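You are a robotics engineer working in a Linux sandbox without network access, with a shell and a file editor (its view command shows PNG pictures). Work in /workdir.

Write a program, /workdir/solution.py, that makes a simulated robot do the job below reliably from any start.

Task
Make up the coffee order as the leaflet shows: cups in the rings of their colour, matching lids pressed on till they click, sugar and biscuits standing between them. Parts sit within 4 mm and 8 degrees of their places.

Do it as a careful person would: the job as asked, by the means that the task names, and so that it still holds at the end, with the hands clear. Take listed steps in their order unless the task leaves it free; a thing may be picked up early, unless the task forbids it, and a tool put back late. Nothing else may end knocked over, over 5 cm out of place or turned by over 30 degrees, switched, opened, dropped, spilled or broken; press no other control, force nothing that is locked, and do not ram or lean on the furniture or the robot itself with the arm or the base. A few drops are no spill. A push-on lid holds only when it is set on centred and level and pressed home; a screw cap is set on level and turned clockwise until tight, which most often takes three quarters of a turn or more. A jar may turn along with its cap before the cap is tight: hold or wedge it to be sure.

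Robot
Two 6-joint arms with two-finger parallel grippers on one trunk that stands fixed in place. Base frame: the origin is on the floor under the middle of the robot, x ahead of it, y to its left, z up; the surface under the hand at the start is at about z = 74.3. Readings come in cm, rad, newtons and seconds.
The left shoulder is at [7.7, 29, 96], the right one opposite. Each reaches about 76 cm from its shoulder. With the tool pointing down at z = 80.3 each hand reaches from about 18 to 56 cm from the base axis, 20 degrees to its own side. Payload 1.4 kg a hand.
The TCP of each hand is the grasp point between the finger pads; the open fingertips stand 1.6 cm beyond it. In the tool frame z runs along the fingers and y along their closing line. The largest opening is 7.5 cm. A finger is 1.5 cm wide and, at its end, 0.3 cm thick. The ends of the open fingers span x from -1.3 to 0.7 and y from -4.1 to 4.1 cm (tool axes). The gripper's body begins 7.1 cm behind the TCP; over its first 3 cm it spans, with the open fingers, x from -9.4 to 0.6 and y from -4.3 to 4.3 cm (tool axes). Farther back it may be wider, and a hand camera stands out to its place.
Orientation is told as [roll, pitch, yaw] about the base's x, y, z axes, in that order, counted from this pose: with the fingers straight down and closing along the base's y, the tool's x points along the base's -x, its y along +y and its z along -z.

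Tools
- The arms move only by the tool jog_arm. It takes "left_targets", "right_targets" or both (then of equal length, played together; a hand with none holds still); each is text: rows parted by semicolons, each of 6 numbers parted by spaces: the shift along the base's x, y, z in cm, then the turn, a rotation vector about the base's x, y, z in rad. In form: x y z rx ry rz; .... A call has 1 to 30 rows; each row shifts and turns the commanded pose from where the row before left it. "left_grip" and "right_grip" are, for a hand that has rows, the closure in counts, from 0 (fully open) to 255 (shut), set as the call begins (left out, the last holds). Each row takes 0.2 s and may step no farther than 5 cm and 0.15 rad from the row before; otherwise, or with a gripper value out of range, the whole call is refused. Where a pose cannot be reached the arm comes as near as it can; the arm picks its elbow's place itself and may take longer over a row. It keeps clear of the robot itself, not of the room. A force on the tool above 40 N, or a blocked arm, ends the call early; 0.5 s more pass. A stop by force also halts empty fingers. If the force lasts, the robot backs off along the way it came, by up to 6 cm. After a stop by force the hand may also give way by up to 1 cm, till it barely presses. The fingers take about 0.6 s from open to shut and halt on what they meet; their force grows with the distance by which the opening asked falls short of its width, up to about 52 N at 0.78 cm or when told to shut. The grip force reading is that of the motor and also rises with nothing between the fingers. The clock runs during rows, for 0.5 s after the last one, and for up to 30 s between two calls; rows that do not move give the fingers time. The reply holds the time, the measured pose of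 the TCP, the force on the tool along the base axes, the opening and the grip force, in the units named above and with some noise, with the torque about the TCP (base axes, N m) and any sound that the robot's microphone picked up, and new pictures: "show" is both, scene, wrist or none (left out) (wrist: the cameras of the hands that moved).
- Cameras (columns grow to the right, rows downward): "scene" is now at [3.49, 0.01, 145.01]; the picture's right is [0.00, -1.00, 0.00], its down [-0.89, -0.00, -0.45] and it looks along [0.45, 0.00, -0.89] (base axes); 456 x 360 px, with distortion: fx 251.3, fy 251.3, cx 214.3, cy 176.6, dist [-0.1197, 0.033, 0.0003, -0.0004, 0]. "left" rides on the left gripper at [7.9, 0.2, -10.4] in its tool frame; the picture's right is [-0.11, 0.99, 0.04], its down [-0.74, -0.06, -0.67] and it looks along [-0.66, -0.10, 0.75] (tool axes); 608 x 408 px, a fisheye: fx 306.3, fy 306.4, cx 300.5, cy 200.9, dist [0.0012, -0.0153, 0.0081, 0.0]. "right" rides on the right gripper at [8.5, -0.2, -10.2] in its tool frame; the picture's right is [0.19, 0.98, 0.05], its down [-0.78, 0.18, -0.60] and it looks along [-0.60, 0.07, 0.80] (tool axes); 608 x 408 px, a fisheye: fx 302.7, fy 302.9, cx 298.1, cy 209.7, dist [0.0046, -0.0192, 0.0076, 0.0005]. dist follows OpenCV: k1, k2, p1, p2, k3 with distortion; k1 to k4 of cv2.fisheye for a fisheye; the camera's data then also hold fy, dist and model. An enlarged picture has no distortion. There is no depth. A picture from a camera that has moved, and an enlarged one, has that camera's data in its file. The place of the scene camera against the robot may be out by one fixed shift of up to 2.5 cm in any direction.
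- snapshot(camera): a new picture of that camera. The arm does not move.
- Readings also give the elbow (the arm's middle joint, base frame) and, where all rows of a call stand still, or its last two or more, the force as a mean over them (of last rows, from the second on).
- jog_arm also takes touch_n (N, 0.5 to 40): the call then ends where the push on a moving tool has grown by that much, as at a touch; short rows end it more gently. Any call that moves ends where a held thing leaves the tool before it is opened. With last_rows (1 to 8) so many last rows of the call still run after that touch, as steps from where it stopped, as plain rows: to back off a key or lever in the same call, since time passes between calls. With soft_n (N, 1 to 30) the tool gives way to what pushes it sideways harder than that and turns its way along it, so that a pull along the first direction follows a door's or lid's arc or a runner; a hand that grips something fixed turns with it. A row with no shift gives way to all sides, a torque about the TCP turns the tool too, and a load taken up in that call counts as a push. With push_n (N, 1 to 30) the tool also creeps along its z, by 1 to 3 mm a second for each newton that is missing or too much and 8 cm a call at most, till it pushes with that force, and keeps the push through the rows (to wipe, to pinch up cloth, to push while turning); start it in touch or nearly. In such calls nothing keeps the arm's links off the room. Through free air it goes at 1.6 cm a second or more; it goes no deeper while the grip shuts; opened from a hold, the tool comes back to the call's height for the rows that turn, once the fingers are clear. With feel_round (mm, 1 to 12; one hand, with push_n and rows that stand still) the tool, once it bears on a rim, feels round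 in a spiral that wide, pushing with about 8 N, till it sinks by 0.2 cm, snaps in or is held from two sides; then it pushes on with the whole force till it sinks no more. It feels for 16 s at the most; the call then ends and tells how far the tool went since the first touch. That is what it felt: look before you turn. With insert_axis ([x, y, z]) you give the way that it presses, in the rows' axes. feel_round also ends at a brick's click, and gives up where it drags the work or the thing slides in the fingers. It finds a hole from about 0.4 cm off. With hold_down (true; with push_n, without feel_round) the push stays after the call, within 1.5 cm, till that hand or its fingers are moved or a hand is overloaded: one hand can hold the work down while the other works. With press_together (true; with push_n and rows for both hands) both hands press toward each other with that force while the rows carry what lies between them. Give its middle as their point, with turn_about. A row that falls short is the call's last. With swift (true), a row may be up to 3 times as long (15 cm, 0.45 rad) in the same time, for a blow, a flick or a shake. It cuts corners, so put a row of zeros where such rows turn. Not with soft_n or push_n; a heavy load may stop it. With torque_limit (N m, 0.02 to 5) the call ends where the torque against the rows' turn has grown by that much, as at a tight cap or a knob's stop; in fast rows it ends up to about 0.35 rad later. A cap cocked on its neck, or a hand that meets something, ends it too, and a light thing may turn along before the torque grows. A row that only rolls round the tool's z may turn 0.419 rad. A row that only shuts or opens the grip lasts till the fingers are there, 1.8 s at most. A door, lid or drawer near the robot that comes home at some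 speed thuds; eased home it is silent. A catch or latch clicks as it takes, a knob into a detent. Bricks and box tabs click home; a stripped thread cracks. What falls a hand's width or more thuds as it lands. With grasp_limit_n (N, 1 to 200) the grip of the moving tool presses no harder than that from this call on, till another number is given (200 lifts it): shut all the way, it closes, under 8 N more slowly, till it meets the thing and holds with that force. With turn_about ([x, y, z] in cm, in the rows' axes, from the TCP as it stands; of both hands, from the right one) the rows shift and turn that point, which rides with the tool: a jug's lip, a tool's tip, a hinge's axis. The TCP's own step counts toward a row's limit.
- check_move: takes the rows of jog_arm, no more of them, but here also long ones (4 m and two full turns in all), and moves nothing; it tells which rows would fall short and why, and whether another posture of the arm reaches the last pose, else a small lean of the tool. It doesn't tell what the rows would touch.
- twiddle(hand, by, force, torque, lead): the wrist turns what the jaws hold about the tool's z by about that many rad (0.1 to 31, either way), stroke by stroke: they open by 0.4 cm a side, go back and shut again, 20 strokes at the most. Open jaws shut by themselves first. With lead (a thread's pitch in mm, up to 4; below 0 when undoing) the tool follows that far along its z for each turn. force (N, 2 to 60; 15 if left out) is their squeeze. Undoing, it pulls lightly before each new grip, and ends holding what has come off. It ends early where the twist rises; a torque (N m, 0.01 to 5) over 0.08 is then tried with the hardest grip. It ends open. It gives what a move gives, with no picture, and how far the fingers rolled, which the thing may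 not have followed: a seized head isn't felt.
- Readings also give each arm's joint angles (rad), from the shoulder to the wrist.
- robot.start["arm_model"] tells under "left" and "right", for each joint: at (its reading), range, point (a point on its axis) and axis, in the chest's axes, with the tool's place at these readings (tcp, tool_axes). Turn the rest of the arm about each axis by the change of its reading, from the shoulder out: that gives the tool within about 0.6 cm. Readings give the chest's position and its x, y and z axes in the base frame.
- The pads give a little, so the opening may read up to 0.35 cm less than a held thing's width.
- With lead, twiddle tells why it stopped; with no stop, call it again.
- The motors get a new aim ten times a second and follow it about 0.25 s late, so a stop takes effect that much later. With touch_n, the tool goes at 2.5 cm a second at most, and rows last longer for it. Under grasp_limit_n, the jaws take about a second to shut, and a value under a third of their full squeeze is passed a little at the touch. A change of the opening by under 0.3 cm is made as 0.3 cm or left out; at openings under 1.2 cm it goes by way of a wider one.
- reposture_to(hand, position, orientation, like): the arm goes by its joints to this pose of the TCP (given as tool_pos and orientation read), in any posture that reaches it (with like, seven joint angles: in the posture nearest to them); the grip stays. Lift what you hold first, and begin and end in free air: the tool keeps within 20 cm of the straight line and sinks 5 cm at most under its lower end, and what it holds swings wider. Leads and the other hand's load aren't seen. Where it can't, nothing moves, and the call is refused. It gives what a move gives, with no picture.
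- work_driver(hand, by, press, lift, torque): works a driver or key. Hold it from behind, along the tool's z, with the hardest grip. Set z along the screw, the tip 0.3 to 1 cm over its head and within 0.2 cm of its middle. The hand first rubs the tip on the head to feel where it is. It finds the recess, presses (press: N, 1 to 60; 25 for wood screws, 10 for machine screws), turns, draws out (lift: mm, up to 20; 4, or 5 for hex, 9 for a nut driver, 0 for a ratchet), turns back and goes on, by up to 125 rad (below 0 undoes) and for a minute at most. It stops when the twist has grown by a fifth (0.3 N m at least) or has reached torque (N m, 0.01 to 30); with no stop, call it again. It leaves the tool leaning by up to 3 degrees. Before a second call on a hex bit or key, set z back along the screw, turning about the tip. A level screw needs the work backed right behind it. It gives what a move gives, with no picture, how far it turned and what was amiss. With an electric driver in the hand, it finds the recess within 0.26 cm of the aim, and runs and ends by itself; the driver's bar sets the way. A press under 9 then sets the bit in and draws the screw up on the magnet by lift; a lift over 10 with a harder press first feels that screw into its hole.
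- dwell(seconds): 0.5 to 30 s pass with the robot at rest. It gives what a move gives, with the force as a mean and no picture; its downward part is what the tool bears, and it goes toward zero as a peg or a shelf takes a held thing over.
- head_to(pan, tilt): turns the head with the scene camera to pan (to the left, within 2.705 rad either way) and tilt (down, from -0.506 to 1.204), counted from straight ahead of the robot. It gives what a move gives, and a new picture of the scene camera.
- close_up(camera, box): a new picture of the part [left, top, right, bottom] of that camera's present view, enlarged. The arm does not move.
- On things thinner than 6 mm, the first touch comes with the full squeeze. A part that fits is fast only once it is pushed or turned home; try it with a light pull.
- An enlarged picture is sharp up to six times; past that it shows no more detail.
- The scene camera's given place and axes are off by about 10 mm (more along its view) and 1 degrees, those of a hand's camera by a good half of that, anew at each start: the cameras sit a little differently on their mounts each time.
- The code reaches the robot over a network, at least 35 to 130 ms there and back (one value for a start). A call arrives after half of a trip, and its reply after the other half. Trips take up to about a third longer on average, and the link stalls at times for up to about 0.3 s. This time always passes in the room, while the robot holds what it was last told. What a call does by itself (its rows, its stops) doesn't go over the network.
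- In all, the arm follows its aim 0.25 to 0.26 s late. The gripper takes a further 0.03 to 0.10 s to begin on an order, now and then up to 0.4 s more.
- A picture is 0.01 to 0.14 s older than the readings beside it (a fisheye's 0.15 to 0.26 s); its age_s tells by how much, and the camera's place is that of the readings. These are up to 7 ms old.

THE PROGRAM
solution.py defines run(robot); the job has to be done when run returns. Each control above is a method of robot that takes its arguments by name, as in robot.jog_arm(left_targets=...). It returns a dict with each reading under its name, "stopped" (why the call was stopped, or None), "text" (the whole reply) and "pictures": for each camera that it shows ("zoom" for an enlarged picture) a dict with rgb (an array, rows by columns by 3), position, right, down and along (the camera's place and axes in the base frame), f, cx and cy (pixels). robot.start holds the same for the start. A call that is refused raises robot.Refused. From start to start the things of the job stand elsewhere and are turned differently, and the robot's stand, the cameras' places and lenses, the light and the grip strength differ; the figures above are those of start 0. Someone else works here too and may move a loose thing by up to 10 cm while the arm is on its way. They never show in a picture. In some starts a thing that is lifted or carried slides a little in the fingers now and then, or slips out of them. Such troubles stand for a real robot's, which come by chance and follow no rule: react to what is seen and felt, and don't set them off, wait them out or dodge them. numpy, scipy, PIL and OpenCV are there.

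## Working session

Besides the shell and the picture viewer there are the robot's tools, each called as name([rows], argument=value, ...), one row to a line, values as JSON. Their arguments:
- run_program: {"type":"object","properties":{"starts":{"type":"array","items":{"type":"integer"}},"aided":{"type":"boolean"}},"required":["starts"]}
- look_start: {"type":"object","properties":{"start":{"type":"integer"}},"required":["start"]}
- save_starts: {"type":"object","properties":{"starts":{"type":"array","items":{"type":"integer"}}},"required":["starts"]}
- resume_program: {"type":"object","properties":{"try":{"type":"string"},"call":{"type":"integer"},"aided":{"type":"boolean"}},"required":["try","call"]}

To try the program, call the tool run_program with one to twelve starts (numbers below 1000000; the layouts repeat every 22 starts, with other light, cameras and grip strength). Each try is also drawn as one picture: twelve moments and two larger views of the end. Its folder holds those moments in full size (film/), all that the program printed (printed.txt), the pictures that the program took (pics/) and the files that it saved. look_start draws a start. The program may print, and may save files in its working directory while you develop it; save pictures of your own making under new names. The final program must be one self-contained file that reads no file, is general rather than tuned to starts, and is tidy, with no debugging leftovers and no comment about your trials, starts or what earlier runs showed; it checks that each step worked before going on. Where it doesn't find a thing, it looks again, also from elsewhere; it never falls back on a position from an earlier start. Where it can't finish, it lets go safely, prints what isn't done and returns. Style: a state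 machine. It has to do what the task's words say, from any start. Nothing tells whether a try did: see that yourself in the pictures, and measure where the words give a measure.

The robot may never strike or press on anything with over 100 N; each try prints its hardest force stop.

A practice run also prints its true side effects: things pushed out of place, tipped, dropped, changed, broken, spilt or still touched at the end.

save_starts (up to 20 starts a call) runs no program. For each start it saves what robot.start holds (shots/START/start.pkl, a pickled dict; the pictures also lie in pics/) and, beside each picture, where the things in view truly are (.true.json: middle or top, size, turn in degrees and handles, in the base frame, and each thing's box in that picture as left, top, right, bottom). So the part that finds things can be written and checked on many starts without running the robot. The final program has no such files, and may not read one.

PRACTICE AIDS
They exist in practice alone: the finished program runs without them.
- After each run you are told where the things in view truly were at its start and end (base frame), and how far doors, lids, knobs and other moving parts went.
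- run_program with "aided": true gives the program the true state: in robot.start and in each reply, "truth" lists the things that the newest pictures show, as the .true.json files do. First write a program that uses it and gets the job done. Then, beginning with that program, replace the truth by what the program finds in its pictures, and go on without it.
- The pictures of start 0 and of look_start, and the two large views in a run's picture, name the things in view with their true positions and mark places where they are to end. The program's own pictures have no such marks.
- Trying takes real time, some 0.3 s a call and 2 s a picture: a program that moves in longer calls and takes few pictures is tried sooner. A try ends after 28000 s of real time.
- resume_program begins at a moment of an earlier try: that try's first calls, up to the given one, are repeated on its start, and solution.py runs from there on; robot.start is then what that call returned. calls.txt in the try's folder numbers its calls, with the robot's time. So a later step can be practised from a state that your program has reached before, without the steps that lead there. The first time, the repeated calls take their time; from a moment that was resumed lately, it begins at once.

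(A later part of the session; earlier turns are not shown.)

```bash
cd /workdir; cat parts/6_job.py
```

```text
# ---------------------------------------------------------------- the job

TABLE_GUESS = 74.0
# Where a hand looks at the carrier from: its offset from it, on its own side, lean and swerve.
LOOKOUTS = [((-14, 12, 23), 10, 0), ((-8, 30, 17), 20, 17), ((6, 30, 17), 25, 0),
            ((2, 16, 15), 25, 17), ((-8, 7, 14), 25, -17), ((-12, -4, 15), 25, 0),
            ((-6, 5, 21), 5, 17)]
# Where a part that caught on the rim of its seat is aimed next, in the tool's heading.
PECKS = 0.2 * np.array([(0, 0, 0), (0, 0, 0), (1, 0, 0), (-1, 0, 0), (0, 1, 0), (0, -1, 0)])
AIM_HEIGHTS = np.array([5.6, 3.4, 2.1, 1.5, 0.9, 0.3])
MOST_OFF, MOST_TILT = 0.4, 8 * DEG
MOST_ATTEMPTS = 12
LID_FORCE = 31


class State(Enum):
    CALIBRATE = auto()
    SURVEY = auto()
    SEARCH = auto()
    COMB = auto()
    CHOOSE = auto()
    APPROACH = auto()
    GRASP = auto()
    CARRY = auto()
    MEASURE = auto()
    AIM = auto()
    THREAD = auto()
    INSERT = auto()
    RELEASE = auto()
    CHECK = auto()
    HAND_OVER = auto()
    PUT_BACK = auto()
    BACK_OFF = auto()
    TRACE = auto()
    REVIEW = auto()
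    FINISH = auto()
    DONE = auto()


HOLDING = (State.CARRY, State.MEASURE, State.AIM, State.THREAD, State.INSERT, State.HAND_OVER)
AT_WORK = (State.APPROACH, State.GRASP, *HOLDING, State.RELEASE, State.CHECK)
SEARCHING = (State.SEARCH, State.COMB, State.TRACE)


class Job:
    """The state machine: each state has a method of its name, which gives the next state."""

    def __init__(self, robot):
        self.link = Link(robot)
        self.head = Head(self.link)
        self.arms = [Arm(self.link, name) for name in ("left", "right")]
        self.scene = None
        self.plan = None
        self.offer = None           # the plan of a hand that holds the part out to the other
        self.gripped = None         # the part as the fingers took it, in the tool's axes
        self.held = None            # the same as it was last seen
        self.watcher_offset = None  # from the frame of the watching hand to that of the other
        self.attempts = Counter()   # by the name of the part
        self.visits = Counter()     # of each state since the plan was made

    def run(self):
        state = State.CALIBRATE
        while state is not State.DONE:
            self.visits[state] += 1
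            try:
                state = getattr(self, state.name.lower())()
            except Slipped:
                state = State.BACK_OFF
            except (self.link.robot.Refused, ValueError, cv2.error) as trouble:
                print(f"{state.name} could not go on: {trouble}")
                state = self.after_trouble(state)
        seats = self.scene.seats if self.scene else seats_of_the_order()
        undone = [seat.name for seat in seats if not seat.part]
        print("Not done: " + ", ".join(undone) if undone else "The order is made up.")

    def after_trouble(self, state):
        """The state that follows a refused call or a picture that can't be measured."""
        if state in HOLDING and (self.plan.seat or self.plan.hands_over):
            return State.PUT_BACK
        if state in AT_WORK:
            return State.BACK_OFF
        if state in SEARCHING:
            return State.SURVEY
        return State.DONE if state is State.FINISH else State.FINISH

    # helpers

    def planner(self):
        return Planner(self.arms, self.scene.carrier, self.scene.things())

    def screens(self):
        others = [thing for thing in self.scene.things() if thing is not self.plan.part]
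        return self.hands() + others

    def hands(self):
        return [part for arm in self.arms for part in arm.parts()]

    def park(self):
        self.watcher_offset = None
        for arm in self.arms:
            arm.park()

    def sight_carrier(self, arm, calibration):
        """Look at the carrier from each lookout; tells from how many it was found."""
        count = 0
        for offset, lean, swerve in LOOKOUTS:
            middle = calibration.carrier.position
            place = middle + np.multiply(offset, (1, arm.side, 1))
            arm.face(place, bearing(middle - place) + arm.side * swerve * DEG, lean)
            if arm.fingertips_match < 0.85:
                arm.find_fingertips()
            view = arm.look()
            found = find_carrier(view, calibration.carrier, 7, np.array([-5, 0, 5]) * DEG,
                                 arm.parts())
            if found.match > 0.55:
                calibration.add(arm, view, found)
                calibration.solve()
                count += 1
        arm.park()
        return count

    def look_round(self, place):
        """Enlarged pictures of the place from the head, and from two sides with the nearer hand."""
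        arm, box = self.arms[int(place[1] < 0)], place + lattice((-6, 6), (-6, 6), (-3, 5))
        views = [self.head.look(box)]
        for swerve in (-0.8, 0.8):
            arm.face(place, bearing(place - arm.shoulder) + swerve, 10, point=(-3, 0, 17))
            views.append(arm.look(box))
        arm.park()
        return views

    def follow(self, part, changes, lost_at):
        """Look for a fallen part where the table has changed, first near where it was lost."""
        changes = sorted(changes, key=lambda c: (5 + norm(c[1][:2] - lost_at)) / min(c[0], 8))
        leads = [(place, [change]) for area, place, change in changes if area > 1]
        for place, views in leads[:3] + [(np.r_[lost_at, self.scene.table + 3], [])]:
            views += self.look_round(place)
            if self.scene.add_stray(locate(views, part, place, self.scene.things())):
                break

    def open_seats(self):
        """The seats of the leaflet's first step that is neither done nor given up."""
        seats = [seat for seat in self.scene.seats
                 if seat.is_ready() and self.attempts[seat.name] < MOST_ATTEMPTS]
        return [seat for seat in seats if seat.kind == seats[0].kind]

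    def see_held(self):
        """The part as it hangs in the fingers; it may have slid along their faces. A stick's
        sides fit at any height, so its foot is also sought lower down."""
        views, screens, tool = self.look_at(self.hanging()), self.screens(), self.plan.arm.pose()
        part, handling = self.gripped.moved(tool), HANDLING[self.held.kind]
        yaw = part.kind == "biscuit"
        doubt, faces = doubts(0.3, 0.2, handling.sway, yaw), tool[:3, [2, 0, 1]]
        found = best_match(fit(views, each, doubt, screens) for each in (part, part.from_near()))
        slid = seek(views, part, handling.slide, doubts(0.3, 0.3, 4, yaw), screens, faces,
                    depths=(-0.15, 0, 0.15), angles=np.arange(-24, 25, 4) * DEG)
        if slid.match > found.match + 0.08 and slid.seen > found.seen:
            found = slid
        found = best_match([found, fit(views, self.hanging(), doubt, screens, window=0.12)])
        sags = np.arange(0, 1.7, 0.4) if part.kind == "stick" else ()
        lower = [found.moved(frame(position=-sag * found.pose[:3, 2])) for sag in sags]
        return best_match([found] + [fit(views, each, doubt, screens) for each in lower])

    def grip_feels_right(self):
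        width, felt = self.plan.grip.width, self.plan.arm.width()
        return (0.1 if self.plan.part.kind == "stick" else width - 0.45) < felt < width + 0.45

    def if_held(self, found, state):
        """Take over how the part was found in the fingers; gives the state if it's well held."""
        if found.match > (FAIR_MATCH if self.grip_feels_right() else GOOD_MATCH):
            self.held = found.moved(inv(self.plan.arm.pose()))
        elif not self.grip_feels_right() and self.plan.seat:
            return State.PUT_BACK
        return state

    def see_loose(self, part):
        """The part under the open hand. Its height at rest is known better than it is seen."""
        arm, screens = self.plan.arm, self.screens()
        if not part.stands() and part.kind not in SLIM:
            view = arm.look_at(part, 2.0)
            return seek(view, part, 2.0, doubts(0.7, 0.7, 2, 2), screens, view.pose[:3, :3])
        part = part.moved(frame(position=(self.plan.part.position - part.position) * UP))
        yaw = 10 * (part.kind == "biscuit" or not part.stands())
        return seek(arm.look_at(part, 1.5), part, 1.5, doubts(1, 0.06, 0, yaw), screens)

    def watcher(self):
        return next(arm for arm in self.arms if arm is not self.plan.arm)

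    def look_at(self, part):
        """Enlarged pictures of the part from the hand at work and, if it watches, the other."""
        views = [self.plan.arm.look_at(part, 2.0)]
        if self.watcher_offset is not None:
            views.append(self.watcher().look_at(part, 2.5))
            views[1].pose = self.watcher_offset @ views[1].pose
        return views

    def hanging(self):
        return self.held.moved(self.plan.arm.pose())

    def see_by_seat(self, part, carrier, doubt):
        """Measure the part in pictures that are set right by the carrier's marks next to it."""
        views, screens = self.look_at(part), self.hands() + self.scene.seated(carrier)
        for view in views:
            seen = fit(view, carrier, doubts(0.3, 0), screens + [part], window=0.5)
            view.pose = shifted(view.pose, carrier.position - seen.position)
        return fit(views, part, doubt, screens + [carrier], window=0.5)

    def see_print(self):
        views = self.look_at(self.hanging())
        return [print_of(view, self.hanging(), self.screens()) for view in views]

    def see_bulge(self):
        """How far the stick stands aside from its hole, a little over the rim."""
        carrier = self.see_seat(self.scene.carrier)
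        found = self.see_by_seat(self.hanging(), carrier, doubts(0.15, 0.01, 2))
        return norm((found.world((1 - self.over_rim()) * UP) - self.plan.goal[:3, 3])[:2])

    def see_seat(self, carrier):
        """Find the goal anew from the carrier in the hand's picture; gives the carrier as seen."""
        if self.plan.seat:
            arm = self.plan.arm
            view = arm.look()
            screens = arm.parts() + [self.hanging()] + self.scene.seated(carrier)
            known = self.scene.carrier
            level = replace(known, pose=frame(known.pose[:3, :3], carrier.position))
            found = fit(view, level, doubts(0.4, 0.3, 0.5, 0.7), screens, window=0.7)
            carrier = found if found.match > FAIR_MATCH else carrier
            self.plan.goal = self.plan.seat.pose(carrier)
        return carrier

    def tool_goal(self, height):
        """The tool's pose that holds the part as it is to stand, at this height over its goal."""
        goal = self.plan.goal
        twist = yaw_of(inv(goal) @ self.plan.release @ self.held.pose)
        if self.held.kind == "biscuit":
            twist -= wrapped(twist, np.pi)
        return shifted(goal @ upright((0, 0, 0), twist), height * UP) @ inv(self.held.pose)

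    def foot(self):
        return put(self.plan.arm.pose(), self.held.position)

    def rim(self):
        """The height of the seat's rim over the goal."""
        return HANDLING[self.held.kind].depth * self.held.scale if self.plan.seat else 0.0

    def over_rim(self):
        return self.foot()[2] - self.plan.goal[2, 3] - self.rim()

    def lift(self):
        """Take the held part straight up to the height of travel."""
        arm = self.plan.arm
        for _ in range(3):
            goal = self.planner().raised(arm.pose(), norm(self.held.position))
            if goal[2, 3] > arm.pose()[2, 3] + 0.5:
                arm.edge_to(goal)

    def balk(self):
        """The hand doesn't get to the part in this stance; another is to be tried."""
        self.plan.arm.balks.append(self.plan.grasp)
        return State.BACK_OFF

    def withdraw(self):
        arm = self.plan.arm
        arm.edge_by(max(0, self.scene.table + 14 - arm.pose()[2, 3]) * UP)

    # the states

    def calibrate(self):
        """Learn the errors of the arms and the cameras from many looks at the carrier."""
        self.park()
        self.head.turn_to(0.0, 1.05 - 0.05 * self.visits[State.CALIBRATE])
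        guess = Thing("carrier", upright((42, 0, TABLE_GUESS)))
        found = find_carrier(self.head.lens, guess, 24, np.arange(0, 360, 6) * DEG)
        view = self.head.look(found.position + CARRIER_BOX)
        found = fit(view, found, doubts(2, 2, 4, 4))
        if found.match > FAIR_MATCH:
            eye = view.pose[:3, 3]
            scale = (eye[2] - TABLE_GUESS) / (eye[2] - found.position[2])
            pose = upright(eye + scale * (found.position - eye), yaw_of(found.pose))
            calibration = Calibration(Thing("carrier", pose, scale))
            calibration.add(self.head, view, found)
            sightings = min([self.sight_carrier(arm, calibration) for arm in self.arms])
            if sightings >= 4 and calibration.solve() < 4 * self.visits[State.CALIBRATE]:
                self.scene = Scene(calibration.carrier)
                self.scene.find_leaflet(self.head.look())
                return State.SURVEY
        for owner in [self.head] + self.arms:
            owner.errors = np.zeros_like(owner.errors)
        return State.CALIBRATE if self.visits[State.CALIBRATE] < 3 else State.FINISH

    def survey(self):
        """With the arms out of the way, find the carrier and all that stands round it."""
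        scene = self.scene
        self.park()
        scene.look_over(self.head)
        scene.loose = list(scene.strays)
        scene.take_stock(scene.overviews, farthest=63)
        scene.outset = scene.outset or (scene.overviews, list(scene.loose))
        return State.CHOOSE

    def search(self):
        """A part of this step hasn't been found: look for it from the hands."""
        for arm in self.arms:
            views = []
            for x, y, heading in ((26, 34, 0.5), (32, 26, 0.0), (28, 16, -0.5)):
                arm.face((x, y * arm.side, self.scene.table + 24), heading * arm.side, 0)
                views.append(arm.look())
            arm.park()
            self.scene.take_stock(views, farthest=70)
        return State.CHOOSE

    def comb(self):
        """A part is still missing: look wherever the table has changed since the outset."""
        scene = self.scene
        before, loose = scene.outset
        known = loose + scene.loose + scene.seated(scene.carrier)
        for name in dict.fromkeys(seat.name for seat in self.open_seats()):
            if scene.missing(name):
                self.follow(Thing(name, np.eye(4), scene.carrier.scale),
                            scene.changes(before, known), scene.carrier.position[:2])
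        return State.CHOOSE

    def choose(self):
        """Pick the next move of this step: that of a fallen part first, then the hardest."""
        scene, seats = self.scene, self.open_seats()
        if not seats:
            return State.REVIEW
        names = dict.fromkeys(seat.name for seat in seats)
        plans = [self.planner().first_move(parts, named(seats, name)) for name in names
                 if (parts := named(scene.strays, name) or named(scene.loose, name))]
        plans = [plan for plan in plans if plan.merit > 0]
        if plans:
            self.plan = min(plans, key=lambda plan: (plan.part not in scene.strays, plan.merit))
            self.held = None
            self.attempts[self.plan.part.name] += 1
            self.visits.clear()
            return State.APPROACH
        for state in (State.SEARCH, State.COMB):
            if not self.visits[state]:
                return state
        self.attempts.update(dict.fromkeys(names, MOST_ATTEMPTS))
        self.visits.clear()
        return State.CHOOSE

    def approach(self):
        """Come down over the part with open fingers, steering by pictures of it."""
        plan, arm, up = self.plan, self.plan.arm, self.plan.way_up()
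        part = plan.part.from_near()
        to_top = (part.corners() @ up).max() - (put(plan.grasp, FINGER_ENDS) @ up).min()
        near = shifted(plan.grasp, (to_top + 3.5) * up)
        over = self.planner().raised(shifted(near, 3 * up), 4.6)
        if not (arm.move(over, width=plan.grip.opening) and arm.move(near, pace=2)):
            return self.balk()
        for height in (2.0, 1.0, 0.4):
            found = self.see_loose(part)
            if found.match < FAIR_MATCH:
                self.scene.mistaken.append(plan.part)
                return State.BACK_OFF
            part, plan.grasp = found, found.pose @ inv(part.pose) @ plan.grasp
            if not arm.edge_to(shifted(plan.grasp, (to_top + height) * plan.way_up())):
                return self.balk()
        if norm(np.cross(gap(plan.grasp, arm.pose())[:3], plan.way_up())) > 0.6:
            return self.balk()
        self.held = replace(plan.part, pose=inv(plan.grasp) @ part.pose)
        return State.GRASP

    def grasp(self):
        """Go down round the part, shut the fingers on it and lift it."""
        plan, arm, kind, up = self.plan, self.plan.arm, self.held.kind, self.plan.way_up()
        depth = gap(arm.pose(), plan.grasp)[:3] @ up
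        if arm.lower(depth, stride=1.0, give=0.5 if kind == "lid" else 0.9, up=up) > 0.4:
            return self.balk()
        self.held = self.held.moved(inv(arm.pose()) @ plan.grasp)
        self.held.pose[1, 3] = 0
        if kind == "stick":
            self.held.name = "held stick"
        self.gripped = self.held
        arm.grip(0, grasp_limit_n=HANDLING[kind].squeeze)
        if not self.grip_feels_right():
            return State.BACK_OFF
        arm.least_width = 0.1 if kind == "stick" else 0.6 * plan.grip.width
        self.link.snaps = 0
        if self.offer:
            giver, self.offer = self.offer.arm, None
            giver.step_back()
        arm.edge_by(2.4 * UP, pace=0.4)
        self.lift()
        return self.if_held(self.see_held(), State.CARRY)

    def carry(self):
        """Take the part over everything else to above its goal."""
        plan, arm = self.plan, self.plan.arm
        self.lift()
        over = self.planner().raised(plan.release, norm(self.held.position))
        arm.edge_to(over, pace=2.5)
        if norm(gap(over, arm.pose())[:3]) > 2.5:
            if self.visits[State.CARRY] < 3:
                return State.CARRY
            if plan.seat or plan.hands_over:
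                return State.PUT_BACK
        return State.MEASURE

    def measure(self):
        """See how the part hangs over its goal; the other hand helps to see a slim one."""
        scene, plan, watcher = self.scene, self.plan, self.watcher()
        self.watcher_offset = None
        if plan.seat and self.held.kind in SLIM:
            offset = np.array([-5.5, 19 * watcher.side, 26])
            watcher.face((*plan.goal[:2, 3], scene.table) + offset, bearing(-offset), 30)
            seen = scene.see_carrier(watcher, doubts(1, 1, 1, 3), self.hands() + [self.hanging()])
            if norm(seen.corners() - scene.carrier.corners(), axis=1).max() > 2:
                scene.move_carrier(seen)
            if seen.match > FAIR_MATCH:
                self.watcher_offset = self.see_seat(scene.carrier).pose @ inv(seen.pose)
        return self.if_held(self.see_held(), State.HAND_OVER if plan.hands_over else State.AIM)

    def aim(self):
        """Come down to just over the rim of the seat, steering by pictures of the carrier."""
        plan, arm, carrier = self.plan, self.plan.arm, self.scene.carrier
        peck = PECKS[self.visits[State.INSERT] % len(PECKS)]
        aside = turn(bearing(plan.release[:3, 2]) * UP) @ peck
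        for height in AIM_HEIGHTS[AIM_HEIGHTS < max(self.over_rim() - 0.4, 2.2)]:
            tool = shifted(self.tool_goal(self.rim() + height), aside)
            if height > 2.0:
                arm.edge_to(tool)
            else:
                arm.edge_by(put(tool, self.held.position) - self.foot())
            carrier = self.see_seat(carrier)
            if height == AIM_HEIGHTS[-3] and self.watcher_offset is not None:
                found = self.see_by_seat(self.hanging(), carrier, doubts(0.15, 0.1, 1))
                if found.match > FAIR_MATCH:
                    self.held = found.moved(inv(arm.pose()))
                elif self.visits[State.AIM] < 3:
                    self.lift()
                    return State.MEASURE
        plan.goal = shifted(plan.goal, aside)
        miss = norm((self.foot() - plan.goal[:3, 3])[:2])
        if miss < HANDLING[self.held.kind].aim + 0.02 * self.visits[State.AIM] or not plan.seat:
            return State.THREAD if plan.seat and self.held.kind == "stick" else State.INSERT
        arm.edge_by(2.5 * UP)
        return State.AIM if self.visits[State.AIM] < 12 else State.PUT_BACK

    def thread(self):
        """Ease a stick into its hole. A catch on the rim isn't felt, but then the stick's print
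        stays back, or the stick bulges aside."""
        arm, before = self.plan.arm, self.see_print()
        across = (self.plan.goal[:3, 3] - self.foot()) * (1, 1, 0)
        leeway = 0.06 * max(0, self.visits[State.THREAD] - 3)
        for depth, shift in ((0.45, across), (0.8, 0), (1.15, 0)):
            arm.edge_by(shift - (self.over_rim() + depth) * UP)
            if caught := print_lag(before, self.see_print()) > 0.08 + leeway:
                break
        if not caught and self.see_bulge() < 0.2 + leeway:
            return State.INSERT
        self.lift()
        self.visits[State.AIM] = 0
        return State.MEASURE

    def insert(self):
        """Lower the part into its seat; a lid is pressed till it snaps."""
        plan, arm, kind = self.plan, self.plan.arm, self.held.kind
        if self.over_rim() > -0.1:
            arm.edge_by(put(plan.goal, (self.rim() - 0.2) * UP) - self.foot())
        depth = self.foot()[2] - plan.goal[2, 3] - (0.15 if kind == "stick" else 0.0)
        left = arm.lower(depth, stride=0.5, give=1.0)
        if kind == "biscuit" and left > 0.5:
            arm.wiggle(0.9)
            left = arm.lower(self.foot()[2] - plan.goal[2, 3], stride=0.5, give=0.6)
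        home = left < 0.5 or not plan.seat
        if plan.seat and kind == "lid":
            if left < self.rim() + 0.3 and not self.link.snaps:
                arm.press(LID_FORCE)
            home = self.link.snaps > 0
        if home:
            return State.RELEASE
        arm.relax()
        self.lift()
        most = 2 if kind == "lid" else len(PECKS)
        return State.MEASURE if self.visits[State.INSERT] < most else State.PUT_BACK

    def release(self):
        """Let go and draw the hand up."""
        plan, arm = self.plan, self.plan.arm
        if self.held.kind == "lid" or not plan.seat:
            arm.relax()
        easy_to_find = plan.part.kind not in SLIM and plan.goal[2, 3] < self.scene.table + 0.2
        plan.goal = arm.pose() @ self.held.pose
        arm.grip(plan.grip.opening)
        self.scene.forget(plan.part)
        arm.edge_by(5 * UP)
        if plan.seat:
            return State.CHECK
        self.withdraw()
        return State.SURVEY if easy_to_find else State.TRACE

    def check(self):
        """See whether the part sits in its seat; a lid shows that by its snap."""
        plan, scene, kind = self.plan, self.scene, self.held.kind
        part = replace(plan.part.from_near(), pose=plan.goal)
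        screens = self.hands() + scene.seated(scene.carrier)
        carrier = fit(plan.arm.look(), scene.carrier, doubts(0.4, 0.3, 0.5, 0.7), screens + [part],
                      window=0.9)
        goal = plan.seat.pose(carrier)
        part.pose = goal @ upright((0, 0, 0), yaw_of(part.pose) - yaw_of(goal))
        if kind == "lid":
            found, sits = part, self.link.snaps > 0
        else:
            doubt = doubts(0.2, 0.15, HANDLING[kind].sway, kind == "biscuit")
            found = self.see_by_seat(part, carrier, doubt)
            sits = (found.match > (FAIR_MATCH if kind in SLIM else GOOD_MATCH)
                    and norm(found.middle() - part.middle()) < MOST_OFF
                    and tilt_of(found.pose) < MOST_TILT)
        self.withdraw()
        if not sits:
            return State.TRACE
        scene.forget(plan.part)
        plan.seat.part = found.moved(inv(carrier.pose))
        return State.SURVEY

    def hand_over(self):
        """An upturned part is held out to the other hand, which takes it by its top."""
        part = replace(self.plan.part, pose=self.hanging().pose)
        planner = self.planner().with_swap(self.plan.part, part)
        planner.things += self.plan.arm.parts()
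        plan = planner.move(part, planner.rests(part), [self.watcher()])
        if plan.merit <= 0:
            return State.PUT_BACK
        self.scene.forget(self.plan.part)
        self.offer, self.plan = self.plan, plan
        self.visits.clear()
        return State.APPROACH

    def put_back(self):
        """The part can't go on as it is held: take it to a free spot of the table."""
        self.plan.arm.balks.append(self.plan.release)
        self.plan = self.planner().way_out(self.plan)
        self.visits.clear()
        return State.CARRY

    def back_off(self):
        """The fingers hold nothing: open them, draw the hand up and see where the part is."""
        plan, arm = self.plan, self.plan.arm
        if self.offer:
            self.plan, self.offer = self.offer, None
            self.gripped = self.held = plan.part.moved(inv(self.plan.arm.pose()))
            arm.step_back()
            return State.PUT_BACK
        arm.grip(max(plan.grip.opening, arm.width() + 0.7))
        self.withdraw()
        if plan.seat and self.visits[State.MEASURE]:
            return State.CHECK
        return State.TRACE if self.held or plan.part in self.scene.strays else State.SURVEY

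    def trace(self):
        """Find where a part has got to that has left the fingers outside its seat."""
        scene, part, lost_at = self.scene, self.plan.part, self.plan.arm.pose()[:2, 3]
        self.park()
        scene.forget(part)
        before = scene.overviews
        scene.look_over(self.head)
        self.follow(part, scene.changes(before, [part]), lost_at)
        return State.SURVEY

    def review(self):
        """See whether the sticks and biscuits, which only stand in their seats, are still there."""
        scene = self.scene
        view = self.head.look(scene.carrier.position + CARRIER_BOX)
        for seat in scene.seats:
            if seat.part and seat.kind in SLIM and not scene.shows_seated([view], seat):
                place = seat.part.moved(scene.carrier.pose).middle()
                if not scene.shows_seated(self.look_round(place), seat):
                    seat.part = None
        return State.SURVEY if self.open_seats() else State.FINISH

    def finish(self):
        """Take the hands clear."""
        self.park()
        return State.DONE


def run(robot):
    Job(robot).run()
```

```bash
cd /workdir; cat parts/1_base.py parts/3_arm.py
```

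```text
"""Make up the coffee order: cups, lids, sugar sticks and biscuits go into the carrier.

Every thing is found by fitting its outline to the edges in a picture. The arms and the
cameras are first calibrated against the pattern on the carrier; from then on all poses
are 4 x 4 matrices in that calibrated frame. Lengths are in cm and angles in rad.
"""
import copy
import itertools
from collections import Counter
from dataclasses import dataclass, replace
from enum import Enum, auto

import cv2
import numpy as np
from numpy.linalg import inv, norm
from scipy.optimize import least_squares
from scipy.spatial import ConvexHull
from scipy.spatial.transform import Rotation

DEG = np.pi / 180
UP = np.array([0.0, 0.0, 1.0])
FINGERS_DOWN = np.diag([-1.0, 1.0, -1.0])


# ---------------------------------------------------------------- poses

def frame(rotation=np.eye(3), position=(0, 0, 0)):
    pose = np.eye(4)
    pose[:3, :3], pose[:3, 3] = rotation, position
    return pose


def turn(vector):
    return cv2.Rodrigues(np.array(vector, float))[0]


def upright(position, yaw=0.0):
    return frame(turn(yaw * UP), position)


def nudged(pose, step):
    """The pose shifted by step[:3] and turned about its own origin by step[3:]."""
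    return frame(turn(step[3:]) @ pose[:3, :3], pose[:3, 3] + step[:3])


def shifted(pose, shift):
    return frame(pose[:3, :3], pose[:3, 3] + shift)


def gap(goal, pose):
    """The step that takes pose to goal."""
    rotation = Rotation.from_matrix(goal[:3, :3] @ pose[:3, :3].T)
    return np.r_[goal[:3, 3] - pose[:3, 3], rotation.as_rotvec()]


def put(pose, points):
    return np.asarray(points, float) @ pose[:3, :3].T + pose[:3, 3]


def unit(vectors):
    return vectors / np.maximum(norm(vectors, axis=-1, keepdims=True), 1e-12)


def bearing(vector):
    return np.arctan2(vector[1], vector[0])


def yaw_of(pose):
    return bearing(pose[:, 0])


def tilt_of(pose):
    return np.arccos(np.clip(pose[2, 2], -1, 1))


def wrapped(angle, period=2 * np.pi):
    return (angle + period / 2) % period - period / 2


def tool_axes(heading, lean, roll=0.0):
    """The fingers point down, leaning toward the heading, and close across it."""
    return turn([0, 0, heading]) @ turn([0, -lean, 0]) @ turn([roll, 0, 0]) @ FINGERS_DOWN


def lattice(xs, ys, zs):
    return np.array(list(itertools.product(xs, ys, zs)), float)


# ---------------------------------------------------------------- pictures

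class View:
    """A picture with its lens and the pose of its camera."""

    def __init__(self, picture):
        self.rgb = cv2.GaussianBlur(np.asarray(picture["rgb"], np.float32), (0, 0), 0.7)
        self.size = np.array(self.rgb.shape[1::-1])
        axes = np.array([picture["right"], picture["down"], picture["along"]]).T
        self.told = self.pose = frame(Rotation.from_matrix(axes).as_matrix(), picture["position"])
        self.focal = np.array([picture["f"], picture.get("fy", picture["f"])])
        self.centre = np.array([picture["cx"], picture["cy"]])
        self.fisheye = picture.get("model") == "fisheye"
        self.dist = picture.get("dist", np.zeros(4))
        self.gradients = {}

    def shifted(self, shift):
        view = copy.copy(self)
        view.pose = shifted(self.pose, shift)
        return view

    def minus(self, other):
        view = copy.copy(self)
        view.rgb, view.gradients = self.rgb - other.rgb, {}
        return view

    def ray(self, pixel):
        """The direction in which a pixel of an enlarged picture looks."""
        return self.pose[:3, :3] @ unit(np.r_[(pixel - self.centre) / self.focal, 1])

    def project(self, points):
        local = (np.asarray(points, float) - self.pose[:3, 3]) @ self.pose[:3, :3]
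        k = self.dist
        if self.fisheye:
            radius = norm(local[..., :2], axis=-1, keepdims=True) + 1e-9
            angle = np.arctan2(radius, local[..., 2:])
            flat = local[..., :2] / radius * angle * np.polyval([*k[3::-1], 1], angle ** 2)
        else:
            flat = local[..., :2] / np.maximum(local[..., 2:], 0.1)
            if k[0]:
                flat = flat * np.polyval([k[1], k[0], 1], (flat ** 2).sum(axis=-1, keepdims=True))
        return flat * self.focal + self.centre

    def shows(self, pixels, border=3):
        return np.all((pixels > border) & (pixels < self.size - 1 - border), axis=-1)

    def pixels_per_cm(self, point):
        return self.focal[0] / norm(point - self.pose[:3, 3], axis=-1)

    def sample(self, pixels, image=None):
        """Values of the picture, or of an image like it, at a 2-D array of pixels."""
        image = self.rgb if image is None else image
        return cv2.remap(image, pixels.astype(np.float32), None, cv2.INTER_LINEAR,
                         borderMode=cv2.BORDER_REPLICATE)

    def gradient(self, blur):
        """Colour steps across columns and across rows, spread over so many pixels."""
        blur = max(1, round(blur))
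        if blur not in self.gradients:
            soft = cv2.GaussianBlur(self.rgb, (0, 0), blur)
            self.gradients[blur] = [np.gradient(soft, axis=axis) * 2.5 * blur for axis in (1, 0)]
        return self.gradients[blur]

    def box_round(self, points):
        pixels = self.project(points)
        low = np.clip(pixels.min(axis=0), 0, self.size - 40)
        high = np.clip(pixels.max(axis=0), low + 40, self.size)
        return [float(value) for value in (*low, *high)]


# ---------------------------------------------------------------- the robot

SHOULDER = np.array([6.0, 30.0, 96.0])
# From each joint to the next, and the axis of each joint, with the forearm level and ahead.
LINKS = np.array([(2, 0, 0), (0, 0, 26.4), (24.5, 0, 6), (7.4, 0, 0), (0, 0, 0), (16.63, 0, -4.4)])
AXES = np.eye(3)[[2, 1, 1, 1, 2, 0]]
TOOL_AHEAD = turn([0, np.pi / 2, 0])
ELBOW_LIMIT, WRIST_LIMITS = 1.48, np.array([1.536, 1.536, 2.059])
# Spread of an arm's errors: joint offsets, joint gains, sag, its base and its camera's turn.
ARM_DOUBT = np.r_[np.array([1.5, 2.5, 2.5, 3, 2, 3]) * DEG, [0.015] * 6,
                  np.array([0.02, 0.02, 0.05]) * DEG, 1.5, 1.5, 0.8, DEG, DEG, [0.5 * DEG] * 4]
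JOINT_STIFFNESS = 100 * np.array([80, 80, 80, 10, 10, 10])
# How far the command of a joint may lead it to either side before the joint follows.
JOINT_PLAY = 0.001 * np.array([4, 5, 3, 4.5, 3.5, 2.5])
HAND_CAMERA = np.array([9.2, 0.0, -11.0])
HEAD_DOUBT = np.array([1.6, 1.6, 2.0, DEG, DEG, DEG])


def counts(width):
    return int(round(255 * (1 - np.clip(width / OPENING, 0, 1))))


class Slipped(Exception):
    """The fingers have shut further than the part in them would let them."""


class Link:
    """The robot's controls, with its newest readings and a count of the snaps that it heard."""

    def __init__(self, robot):
        self.robot = robot
        self.readings = robot.start
        self.snaps = 0

    def call(self, control, **arguments):
        reply = getattr(self.robot, control)(**arguments)
        if "left_tool_pos" in reply:
            self.readings = reply
        self.snaps += any(sound in str(reply.get("heard")) for sound in ("snap", "click"))
        return reply

    def picture(self, camera, box=None):
        if box is None:
            return View(self.call("snapshot", camera=camera)["pictures"][camera])
        return View(self.call("close_up", camera=camera, box=box)["pictures"]["zoom"])


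class Head:
    """The scene camera."""

    def __init__(self, link):
        self.link = link
        self.doubt, self.errors = HEAD_DOUBT, np.zeros(6)
        self.lens = View(link.readings["pictures"]["scene"])

    def turn_to(self, pan, tilt):
        reply = self.link.call("head_to", pan=pan, tilt=tilt)
        self.lens = self.corrected(View(reply["pictures"]["scene"]))

    def camera_pose(self, told):
        return nudged(told, self.errors)

    def corrected(self, view):
        view.pose = self.camera_pose(view.told)
        return view

    def look(self, points=None):
        box = None if points is None else self.corrected(self.lens).box_round(points)
        return self.corrected(self.link.picture("scene", box))


class Arm:
    """One arm with its hand camera. Poses are true ones, unless they are called told."""

    def __init__(self, link, name):
        self.link, self.name = link, name
        self.side = 1 if name == "left" else -1
        self.shoulder = SHOULDER * (1, self.side, 1)
        self.doubt, self.errors = ARM_DOUBT, np.zeros(len(ARM_DOUBT))
        self.lens = View(link.readings["pictures"][name])
        self.told = self.command = self.read_pose()
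        self.lead = np.zeros(6)
        self.mount = self.told_mount = inv(self.told) @ self.lens.told
        self.fingertips_match = 0.0
        self.least_width = None  # of the fingers while they hold a part
        self.balks = []          # poses at which the hand couldn't do its work

    # kinematics

    def joints(self, told):
        """The joint angles of a told pose, and the cm of reach that are left."""
        axes = told[:3, :3] @ TOOL_AHEAD.T
        wrist = told[:3, 3] - axes @ LINKS[5] - self.shoulder
        swing = bearing(wrist)
        pitch, bend, roll = Rotation.from_matrix(turn(-swing * UP) @ axes).as_euler("YZX")
        out, _, up = turn(-swing * UP) @ wrist - LINKS[0] - turn([0, pitch, 0]) @ LINKS[3]
        upper, fore, span = norm(LINKS[1]), norm(LINKS[2]), np.hypot(out, up)
        fold = np.arccos(np.clip((span ** 2 - upper ** 2 - fore ** 2) / (2 * upper * fore), -1, 1))
        lift = np.arctan2(out, up) - np.arctan2(fore * np.sin(fold), upper + fore * np.cos(fold))
        elbow = fold - np.arctan2(LINKS[2, 0], LINKS[2, 2])
        return np.array([swing, lift, elbow, pitch - lift - elbow, bend, roll]), upper + fore - span

    def chain(self, angles):
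        """The tool's pose and the joints' places, from the shoulder."""
        axes, places = np.eye(3), [np.zeros(3)]
        for angle, axis, link in zip(angles, AXES, LINKS):
            axes = axes @ turn(angle * axis)
            places.append(places[-1] + axes @ link)
        return frame(axes @ TOOL_AHEAD, places[-1]), np.array(places)

    def true_pose(self, told):
        offset, gain, sag, base = np.split(self.errors[:-3], [6, 12, 15])
        angles, _ = self.joints(told)
        plain, places = self.chain(angles)
        levers = ((places[5] + places[6]) / 2 - places[1:4]) @ turn(angles[0] * UP)[:, 0]
        bent, _ = self.chain(angles * (1 + gain) + offset + np.r_[0, sag * levers, 0, 0])
        stand = frame(position=self.shoulder)
        return nudged(stand, base) @ bent @ inv(stand @ plain) @ told

    def told_for(self, pose):
        told = pose
        for _ in range(3):
            told = nudged(told, gap(pose, self.true_pose(told)))
        return told

    def slack(self, pose):
        """About how many cm the pose lies inside what the arm can take."""
        return self.told_slack(nudged(pose, gap(pose, self.true_pose(pose))))

    def slack_between(self, start, end):
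        """The least slack on the straight way from one told pose to another."""
        step = gap(end, start)
        return min(self.told_slack(nudged(start, share * step)) for share in np.arange(0.1, 1, 0.1))

    def told_slack(self, told):
        angles, reach = self.joints(told)
        camera = put(told, HAND_CAMERA)
        off_shoulder = norm((camera - self.shoulder)[:2]) - 8.3
        off_stand = max(camera[0] - 18.8, camera[2] - 86.8)
        off_limits = min(*(WRIST_LIMITS - abs(angles[3:])), ELBOW_LIMIT - angles[2])
        return min(reach, off_shoulder, off_stand, 12 * off_limits)

    def trust(self, pose):
        """A merit that is low near the poses at which the hand has balked."""
        steps = [gap(pose, balk) for balk in self.balks]
        return min((0.5 + 0.2 * norm(step[:3]) + norm(step[3:]) for step in steps), default=2)

    def slopes(self):
        """For each joint, the step that the tool makes for a rad of its turn."""
        angles, _ = self.joints(self.told)
        pose, _ = self.chain(angles)
        return np.array([gap(self.chain(angles + row)[0], pose) for row in 1e-4 * np.eye(6)]) / 1e-4

    # senses

    def reading(self, what):
        return self.link.readings[f"{self.name}_{what}"]

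    def read_pose(self):
        roll, pitch, yaw = self.reading("orientation")
        return frame(tool_axes(yaw, -pitch, roll), self.reading("tool_pos"))

    def pose(self):
        return self.true_pose(self.told)

    def width(self):
        return self.reading("gripper_width")

    def camera_in_tool(self):
        return frame(turn(self.errors[-3:])) @ self.mount

    def camera_pose(self, told):
        return self.true_pose(told @ inv(self.told_mount)) @ self.camera_in_tool()

    def look(self, points=None):
        """The hand camera's whole picture, or an enlarged one round the points."""
        self.lens.pose = self.pose() @ self.camera_in_tool()
        view = self.link.picture(self.name, None if points is None else self.lens.box_round(points))
        view.pose, self.told = self.camera_pose(view.told), view.told @ inv(self.told_mount)
        return view

    def look_at(self, thing, margin):
        corners = thing.corners()[::2, None] + margin * lattice((-1, 1), (-1, 1), (-1, 0.5))
        return self.look(corners.reshape(-1, 3))

    def parts(self):
        """The fingers and the palm, as things that hide others."""
        pose, half = self.pose(), self.width() / 2
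        return [Thing("left finger", shifted(pose, half * pose[:3, 1])),
                Thing("right finger", shifted(pose, -half * pose[:3, 1])), Thing("palm", pose)]

    def find_fingertips(self):
        """Learn from the open fingertips in the picture how the camera sits on the hand."""
        view = self.look(put(self.pose(), lattice((-1, 1.5), (-6.2, 6.2), (-1, 2.6))))
        view.pose = self.told_mount
        doubt = doubts(0.7, 0.7, 0.4, 0.4)
        tips = seek(view, Thing("fingertips", np.eye(4)), 2.0, doubt, axes=view.pose[:3, :3],
                    depths=np.arange(-3, 3.1, 0.3))
        if tips.match > self.fingertips_match:
            self.fingertips_match, self.mount = tips.match, inv(tips.pose) @ self.told_mount

    # moves

    def play(self, rows, width=None, **options):
        """Play the rows; tells whether all of them ran."""
        options[f"{self.name}_targets"] = ";".join(" ".join(f"{value:.5f}" for value in row)
                                                   for row in rows)
        if width is not None:
            options[f"{self.name}_grip"], self.least_width = counts(width), None
        reply = self.link.call("jog_arm", **options)
        stopped = reply["stopped"] or "out of reach" in reply["text"]
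        self.told = self.read_pose()
        for row in rows:
            before, self.command = self.command, nudged(self.command, row)
            turns = self.joints(self.command)[0] - self.joints(before)[0]
            self.lead = np.clip(self.lead + turns, -JOINT_PLAY, JOINT_PLAY)
        if stopped:
            self.command, self.lead = self.told, np.zeros(6)
        if self.least_width and self.width() < self.least_width:
            raise Slipped
        return not stopped

    def step(self, step, pace=4.0, rest=2, first=(), **options):
        """After the first rows, ease through the step at up to pace cm a row; then rest."""
        count = int(np.ceil(1.5 * max(norm(step[:3]) / pace, norm(step[3:]) / 0.13, 0.01)))
        along = np.linspace(0, 1, count + 1)
        shares = np.diff(along ** 2 * (3 - 2 * along))
        rows = [*first, *np.outer(shares, step), *np.zeros((rest, 6))]
        return all(self.play(rows[i:i + 30], **options) for i in range(0, len(rows), 30))

    def go_halfway(self, told, **options):
        """Go to a stop on the way to a told pose, if the straight way won't do: the wrist has to
        turn the way round that suits it, and the hand has to pass ahead of the shoulder."""
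        step = gap(told, self.told)
        if norm(step[3:]) > 1.3 or norm(step[:2]) > 8 and self.slack_between(self.told, told) < 0.3:
            angles = (self.joints(told)[0] + self.joints(self.told)[0]) / 2
            x, y, z = (told + self.told)[:3, 3] / 2
            stops = [frame(self.chain(angles)[0][:3, :3], (ahead, y, z))
                     for ahead in np.arange(x, max(x + 1, 38), 2)]
            stop = max(stops, key=lambda each: min(0.5, self.slack_between(self.told, each),
                                                   self.slack_between(each, told)))
            self.step(gap(stop, self.told), **options)

    def move(self, goal, **options):
        """A long move, good to about a cm."""
        told = self.told_for(goal)
        self.go_halfway(told, **options)
        return self.step(gap(told, self.command), **options)

    def face(self, place, heading, least_lean, point=(0, 0, 0)):
        """Take a point in the tool's axes to the place, as near to the heading and the lean as
        the arm allows."""
        outward = bearing(place - self.shoulder)
        heading = np.clip(heading, outward - 1.2, outward + 1.2)
        poses = [frame(tool_axes(heading, lean * DEG), place) @ inv(frame(position=point))
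                 for lean in range(least_lean, 50, 3)]
        self.move(max(poses, key=lambda pose: min(self.slack(pose), 1.0)), rest=3)

    def edge_to(self, goal, pace=1.2):
        """An exact move: each joint that turns back is also taken through its play."""
        told = self.told_for(goal)
        self.go_halfway(told, pace=pace)
        turns = self.joints(told)[0] - self.joints(self.told)[0]
        through = (np.sign(turns) * JOINT_PLAY - self.lead) * np.clip(abs(turns) / 0.0015, 0, 1)
        return self.step(gap(told, self.told), pace, first=[through @ self.slopes()])

    def edge_by(self, shift, pace=1.2):
        return self.edge_to(shifted(self.pose(), shift), pace)

    def lower(self, depth, stride, give, up=UP):
        """Go straight down by the depth, or till held back by the give; tells the depth left."""
        bottom, ordered = self.pose()[:3, 3] @ up - depth, depth
        while depth > 0.06 and depth - ordered < give:
            down = np.clip(depth, 0.15, stride)
            ordered = ordered - down if self.edge_by(-down * up) else -np.inf
            depth = self.pose()[:3, 3] @ up - bottom
        return depth

    def wiggle(self, radius):
        """Take the command once round a level circle, so that a caught edge can slip in."""
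        loop = np.vstack([np.zeros(3), circle(radius, 0, 10), (radius, 0, 0), np.zeros((3, 3))])
        self.play(np.diff(np.c_[loop, np.zeros_like(loop)], axis=0))

    def press(self, most):
        """Press straight down ever harder, up to so many N or till something snaps."""
        for force in np.arange(6, most + 1, 3.5):
            felt, slopes = np.array(self.reading("ft_force")), self.slopes()
            more = np.r_[np.clip(0.4 * felt[:2], -1, 1), -np.clip(force - felt[2], 2.5, 4.5)]
            bend = (slopes[:, :3] @ more / JOINT_STIFFNESS) @ slopes
            if not self.step(bend, pace=1.0) or self.link.snaps:
                break

    def relax(self):
        """Take the command back to where the tool is, so that it no longer presses."""
        self.step(gap(self.told, self.command), pace=1.0)

    def grip(self, width, **options):
        for _ in range(3):
            if self.play(np.zeros((5, 6)), width=width, **options):
                break

    def step_back(self):
        """Let go of what the other hand holds and get out of its way."""
        self.grip(OPENING)
        self.edge_by(-6 * self.pose()[:3, 2])
        self.park()

    def park(self):
        """Go aside, out of the head's view of the table, with the hand camera turned to it."""
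        aside = frame(tool_axes(-0.5 * self.side, 10 * DEG), (20, 48 * self.side, 100))
        for _ in range(3):
            if norm(gap(aside, self.pose())) > 3:
                self.move(aside, width=OPENING)
                self.command = self.told


class Calibration:
    """Finds the errors of the arms and the head, and the carrier's place and scale."""

    def __init__(self, carrier):
        self.carrier = carrier
        self.sightings = []

    def add(self, owner, view, found):
        spread = 4 * found.doubt + doubts(0.08, 0.08, 0.12, 0.12)
        weight = np.linalg.cholesky(inv(spread)).T
        self.sightings.append((owner, view.told, view.pose, found, weight))

    def misfits(self):
        rows = []
        for owner, told, assumed, found, weight in self.sightings:
            relative = inv(owner.camera_pose(told)) @ self.carrier.pose
            relative[:3, 3] *= found.scale / self.carrier.scale
            rows.append(weight @ gap(assumed @ relative, found.pose))
        return np.array(rows)

    def solve(self):
        """Fit all errors to the sightings; gives the worst misfit in standard deviations."""
        owners = list(dict.fromkeys(sighting[0] for sighting in self.sightings))
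        ends = np.cumsum([5] + [len(owner.doubt) for owner in owners])

        def residuals(values):
            self.carrier = Thing("carrier", upright(values[:3], values[3] * DEG), values[4] / 50)
            for owner, part in zip(owners, np.split(values, ends)[1:]):
                owner.errors = part * owner.doubt
            return np.r_[self.misfits().ravel(), values[5:], (self.carrier.scale - 1) / 0.1]

        carrier = self.carrier
        start = np.r_[carrier.position, yaw_of(carrier.pose) / DEG, 50 * carrier.scale,
                      np.concatenate([owner.errors / owner.doubt for owner in owners])]
        residuals(least_squares(residuals, start, max_nfev=5).x)
        return abs(self.misfits()).max()
```

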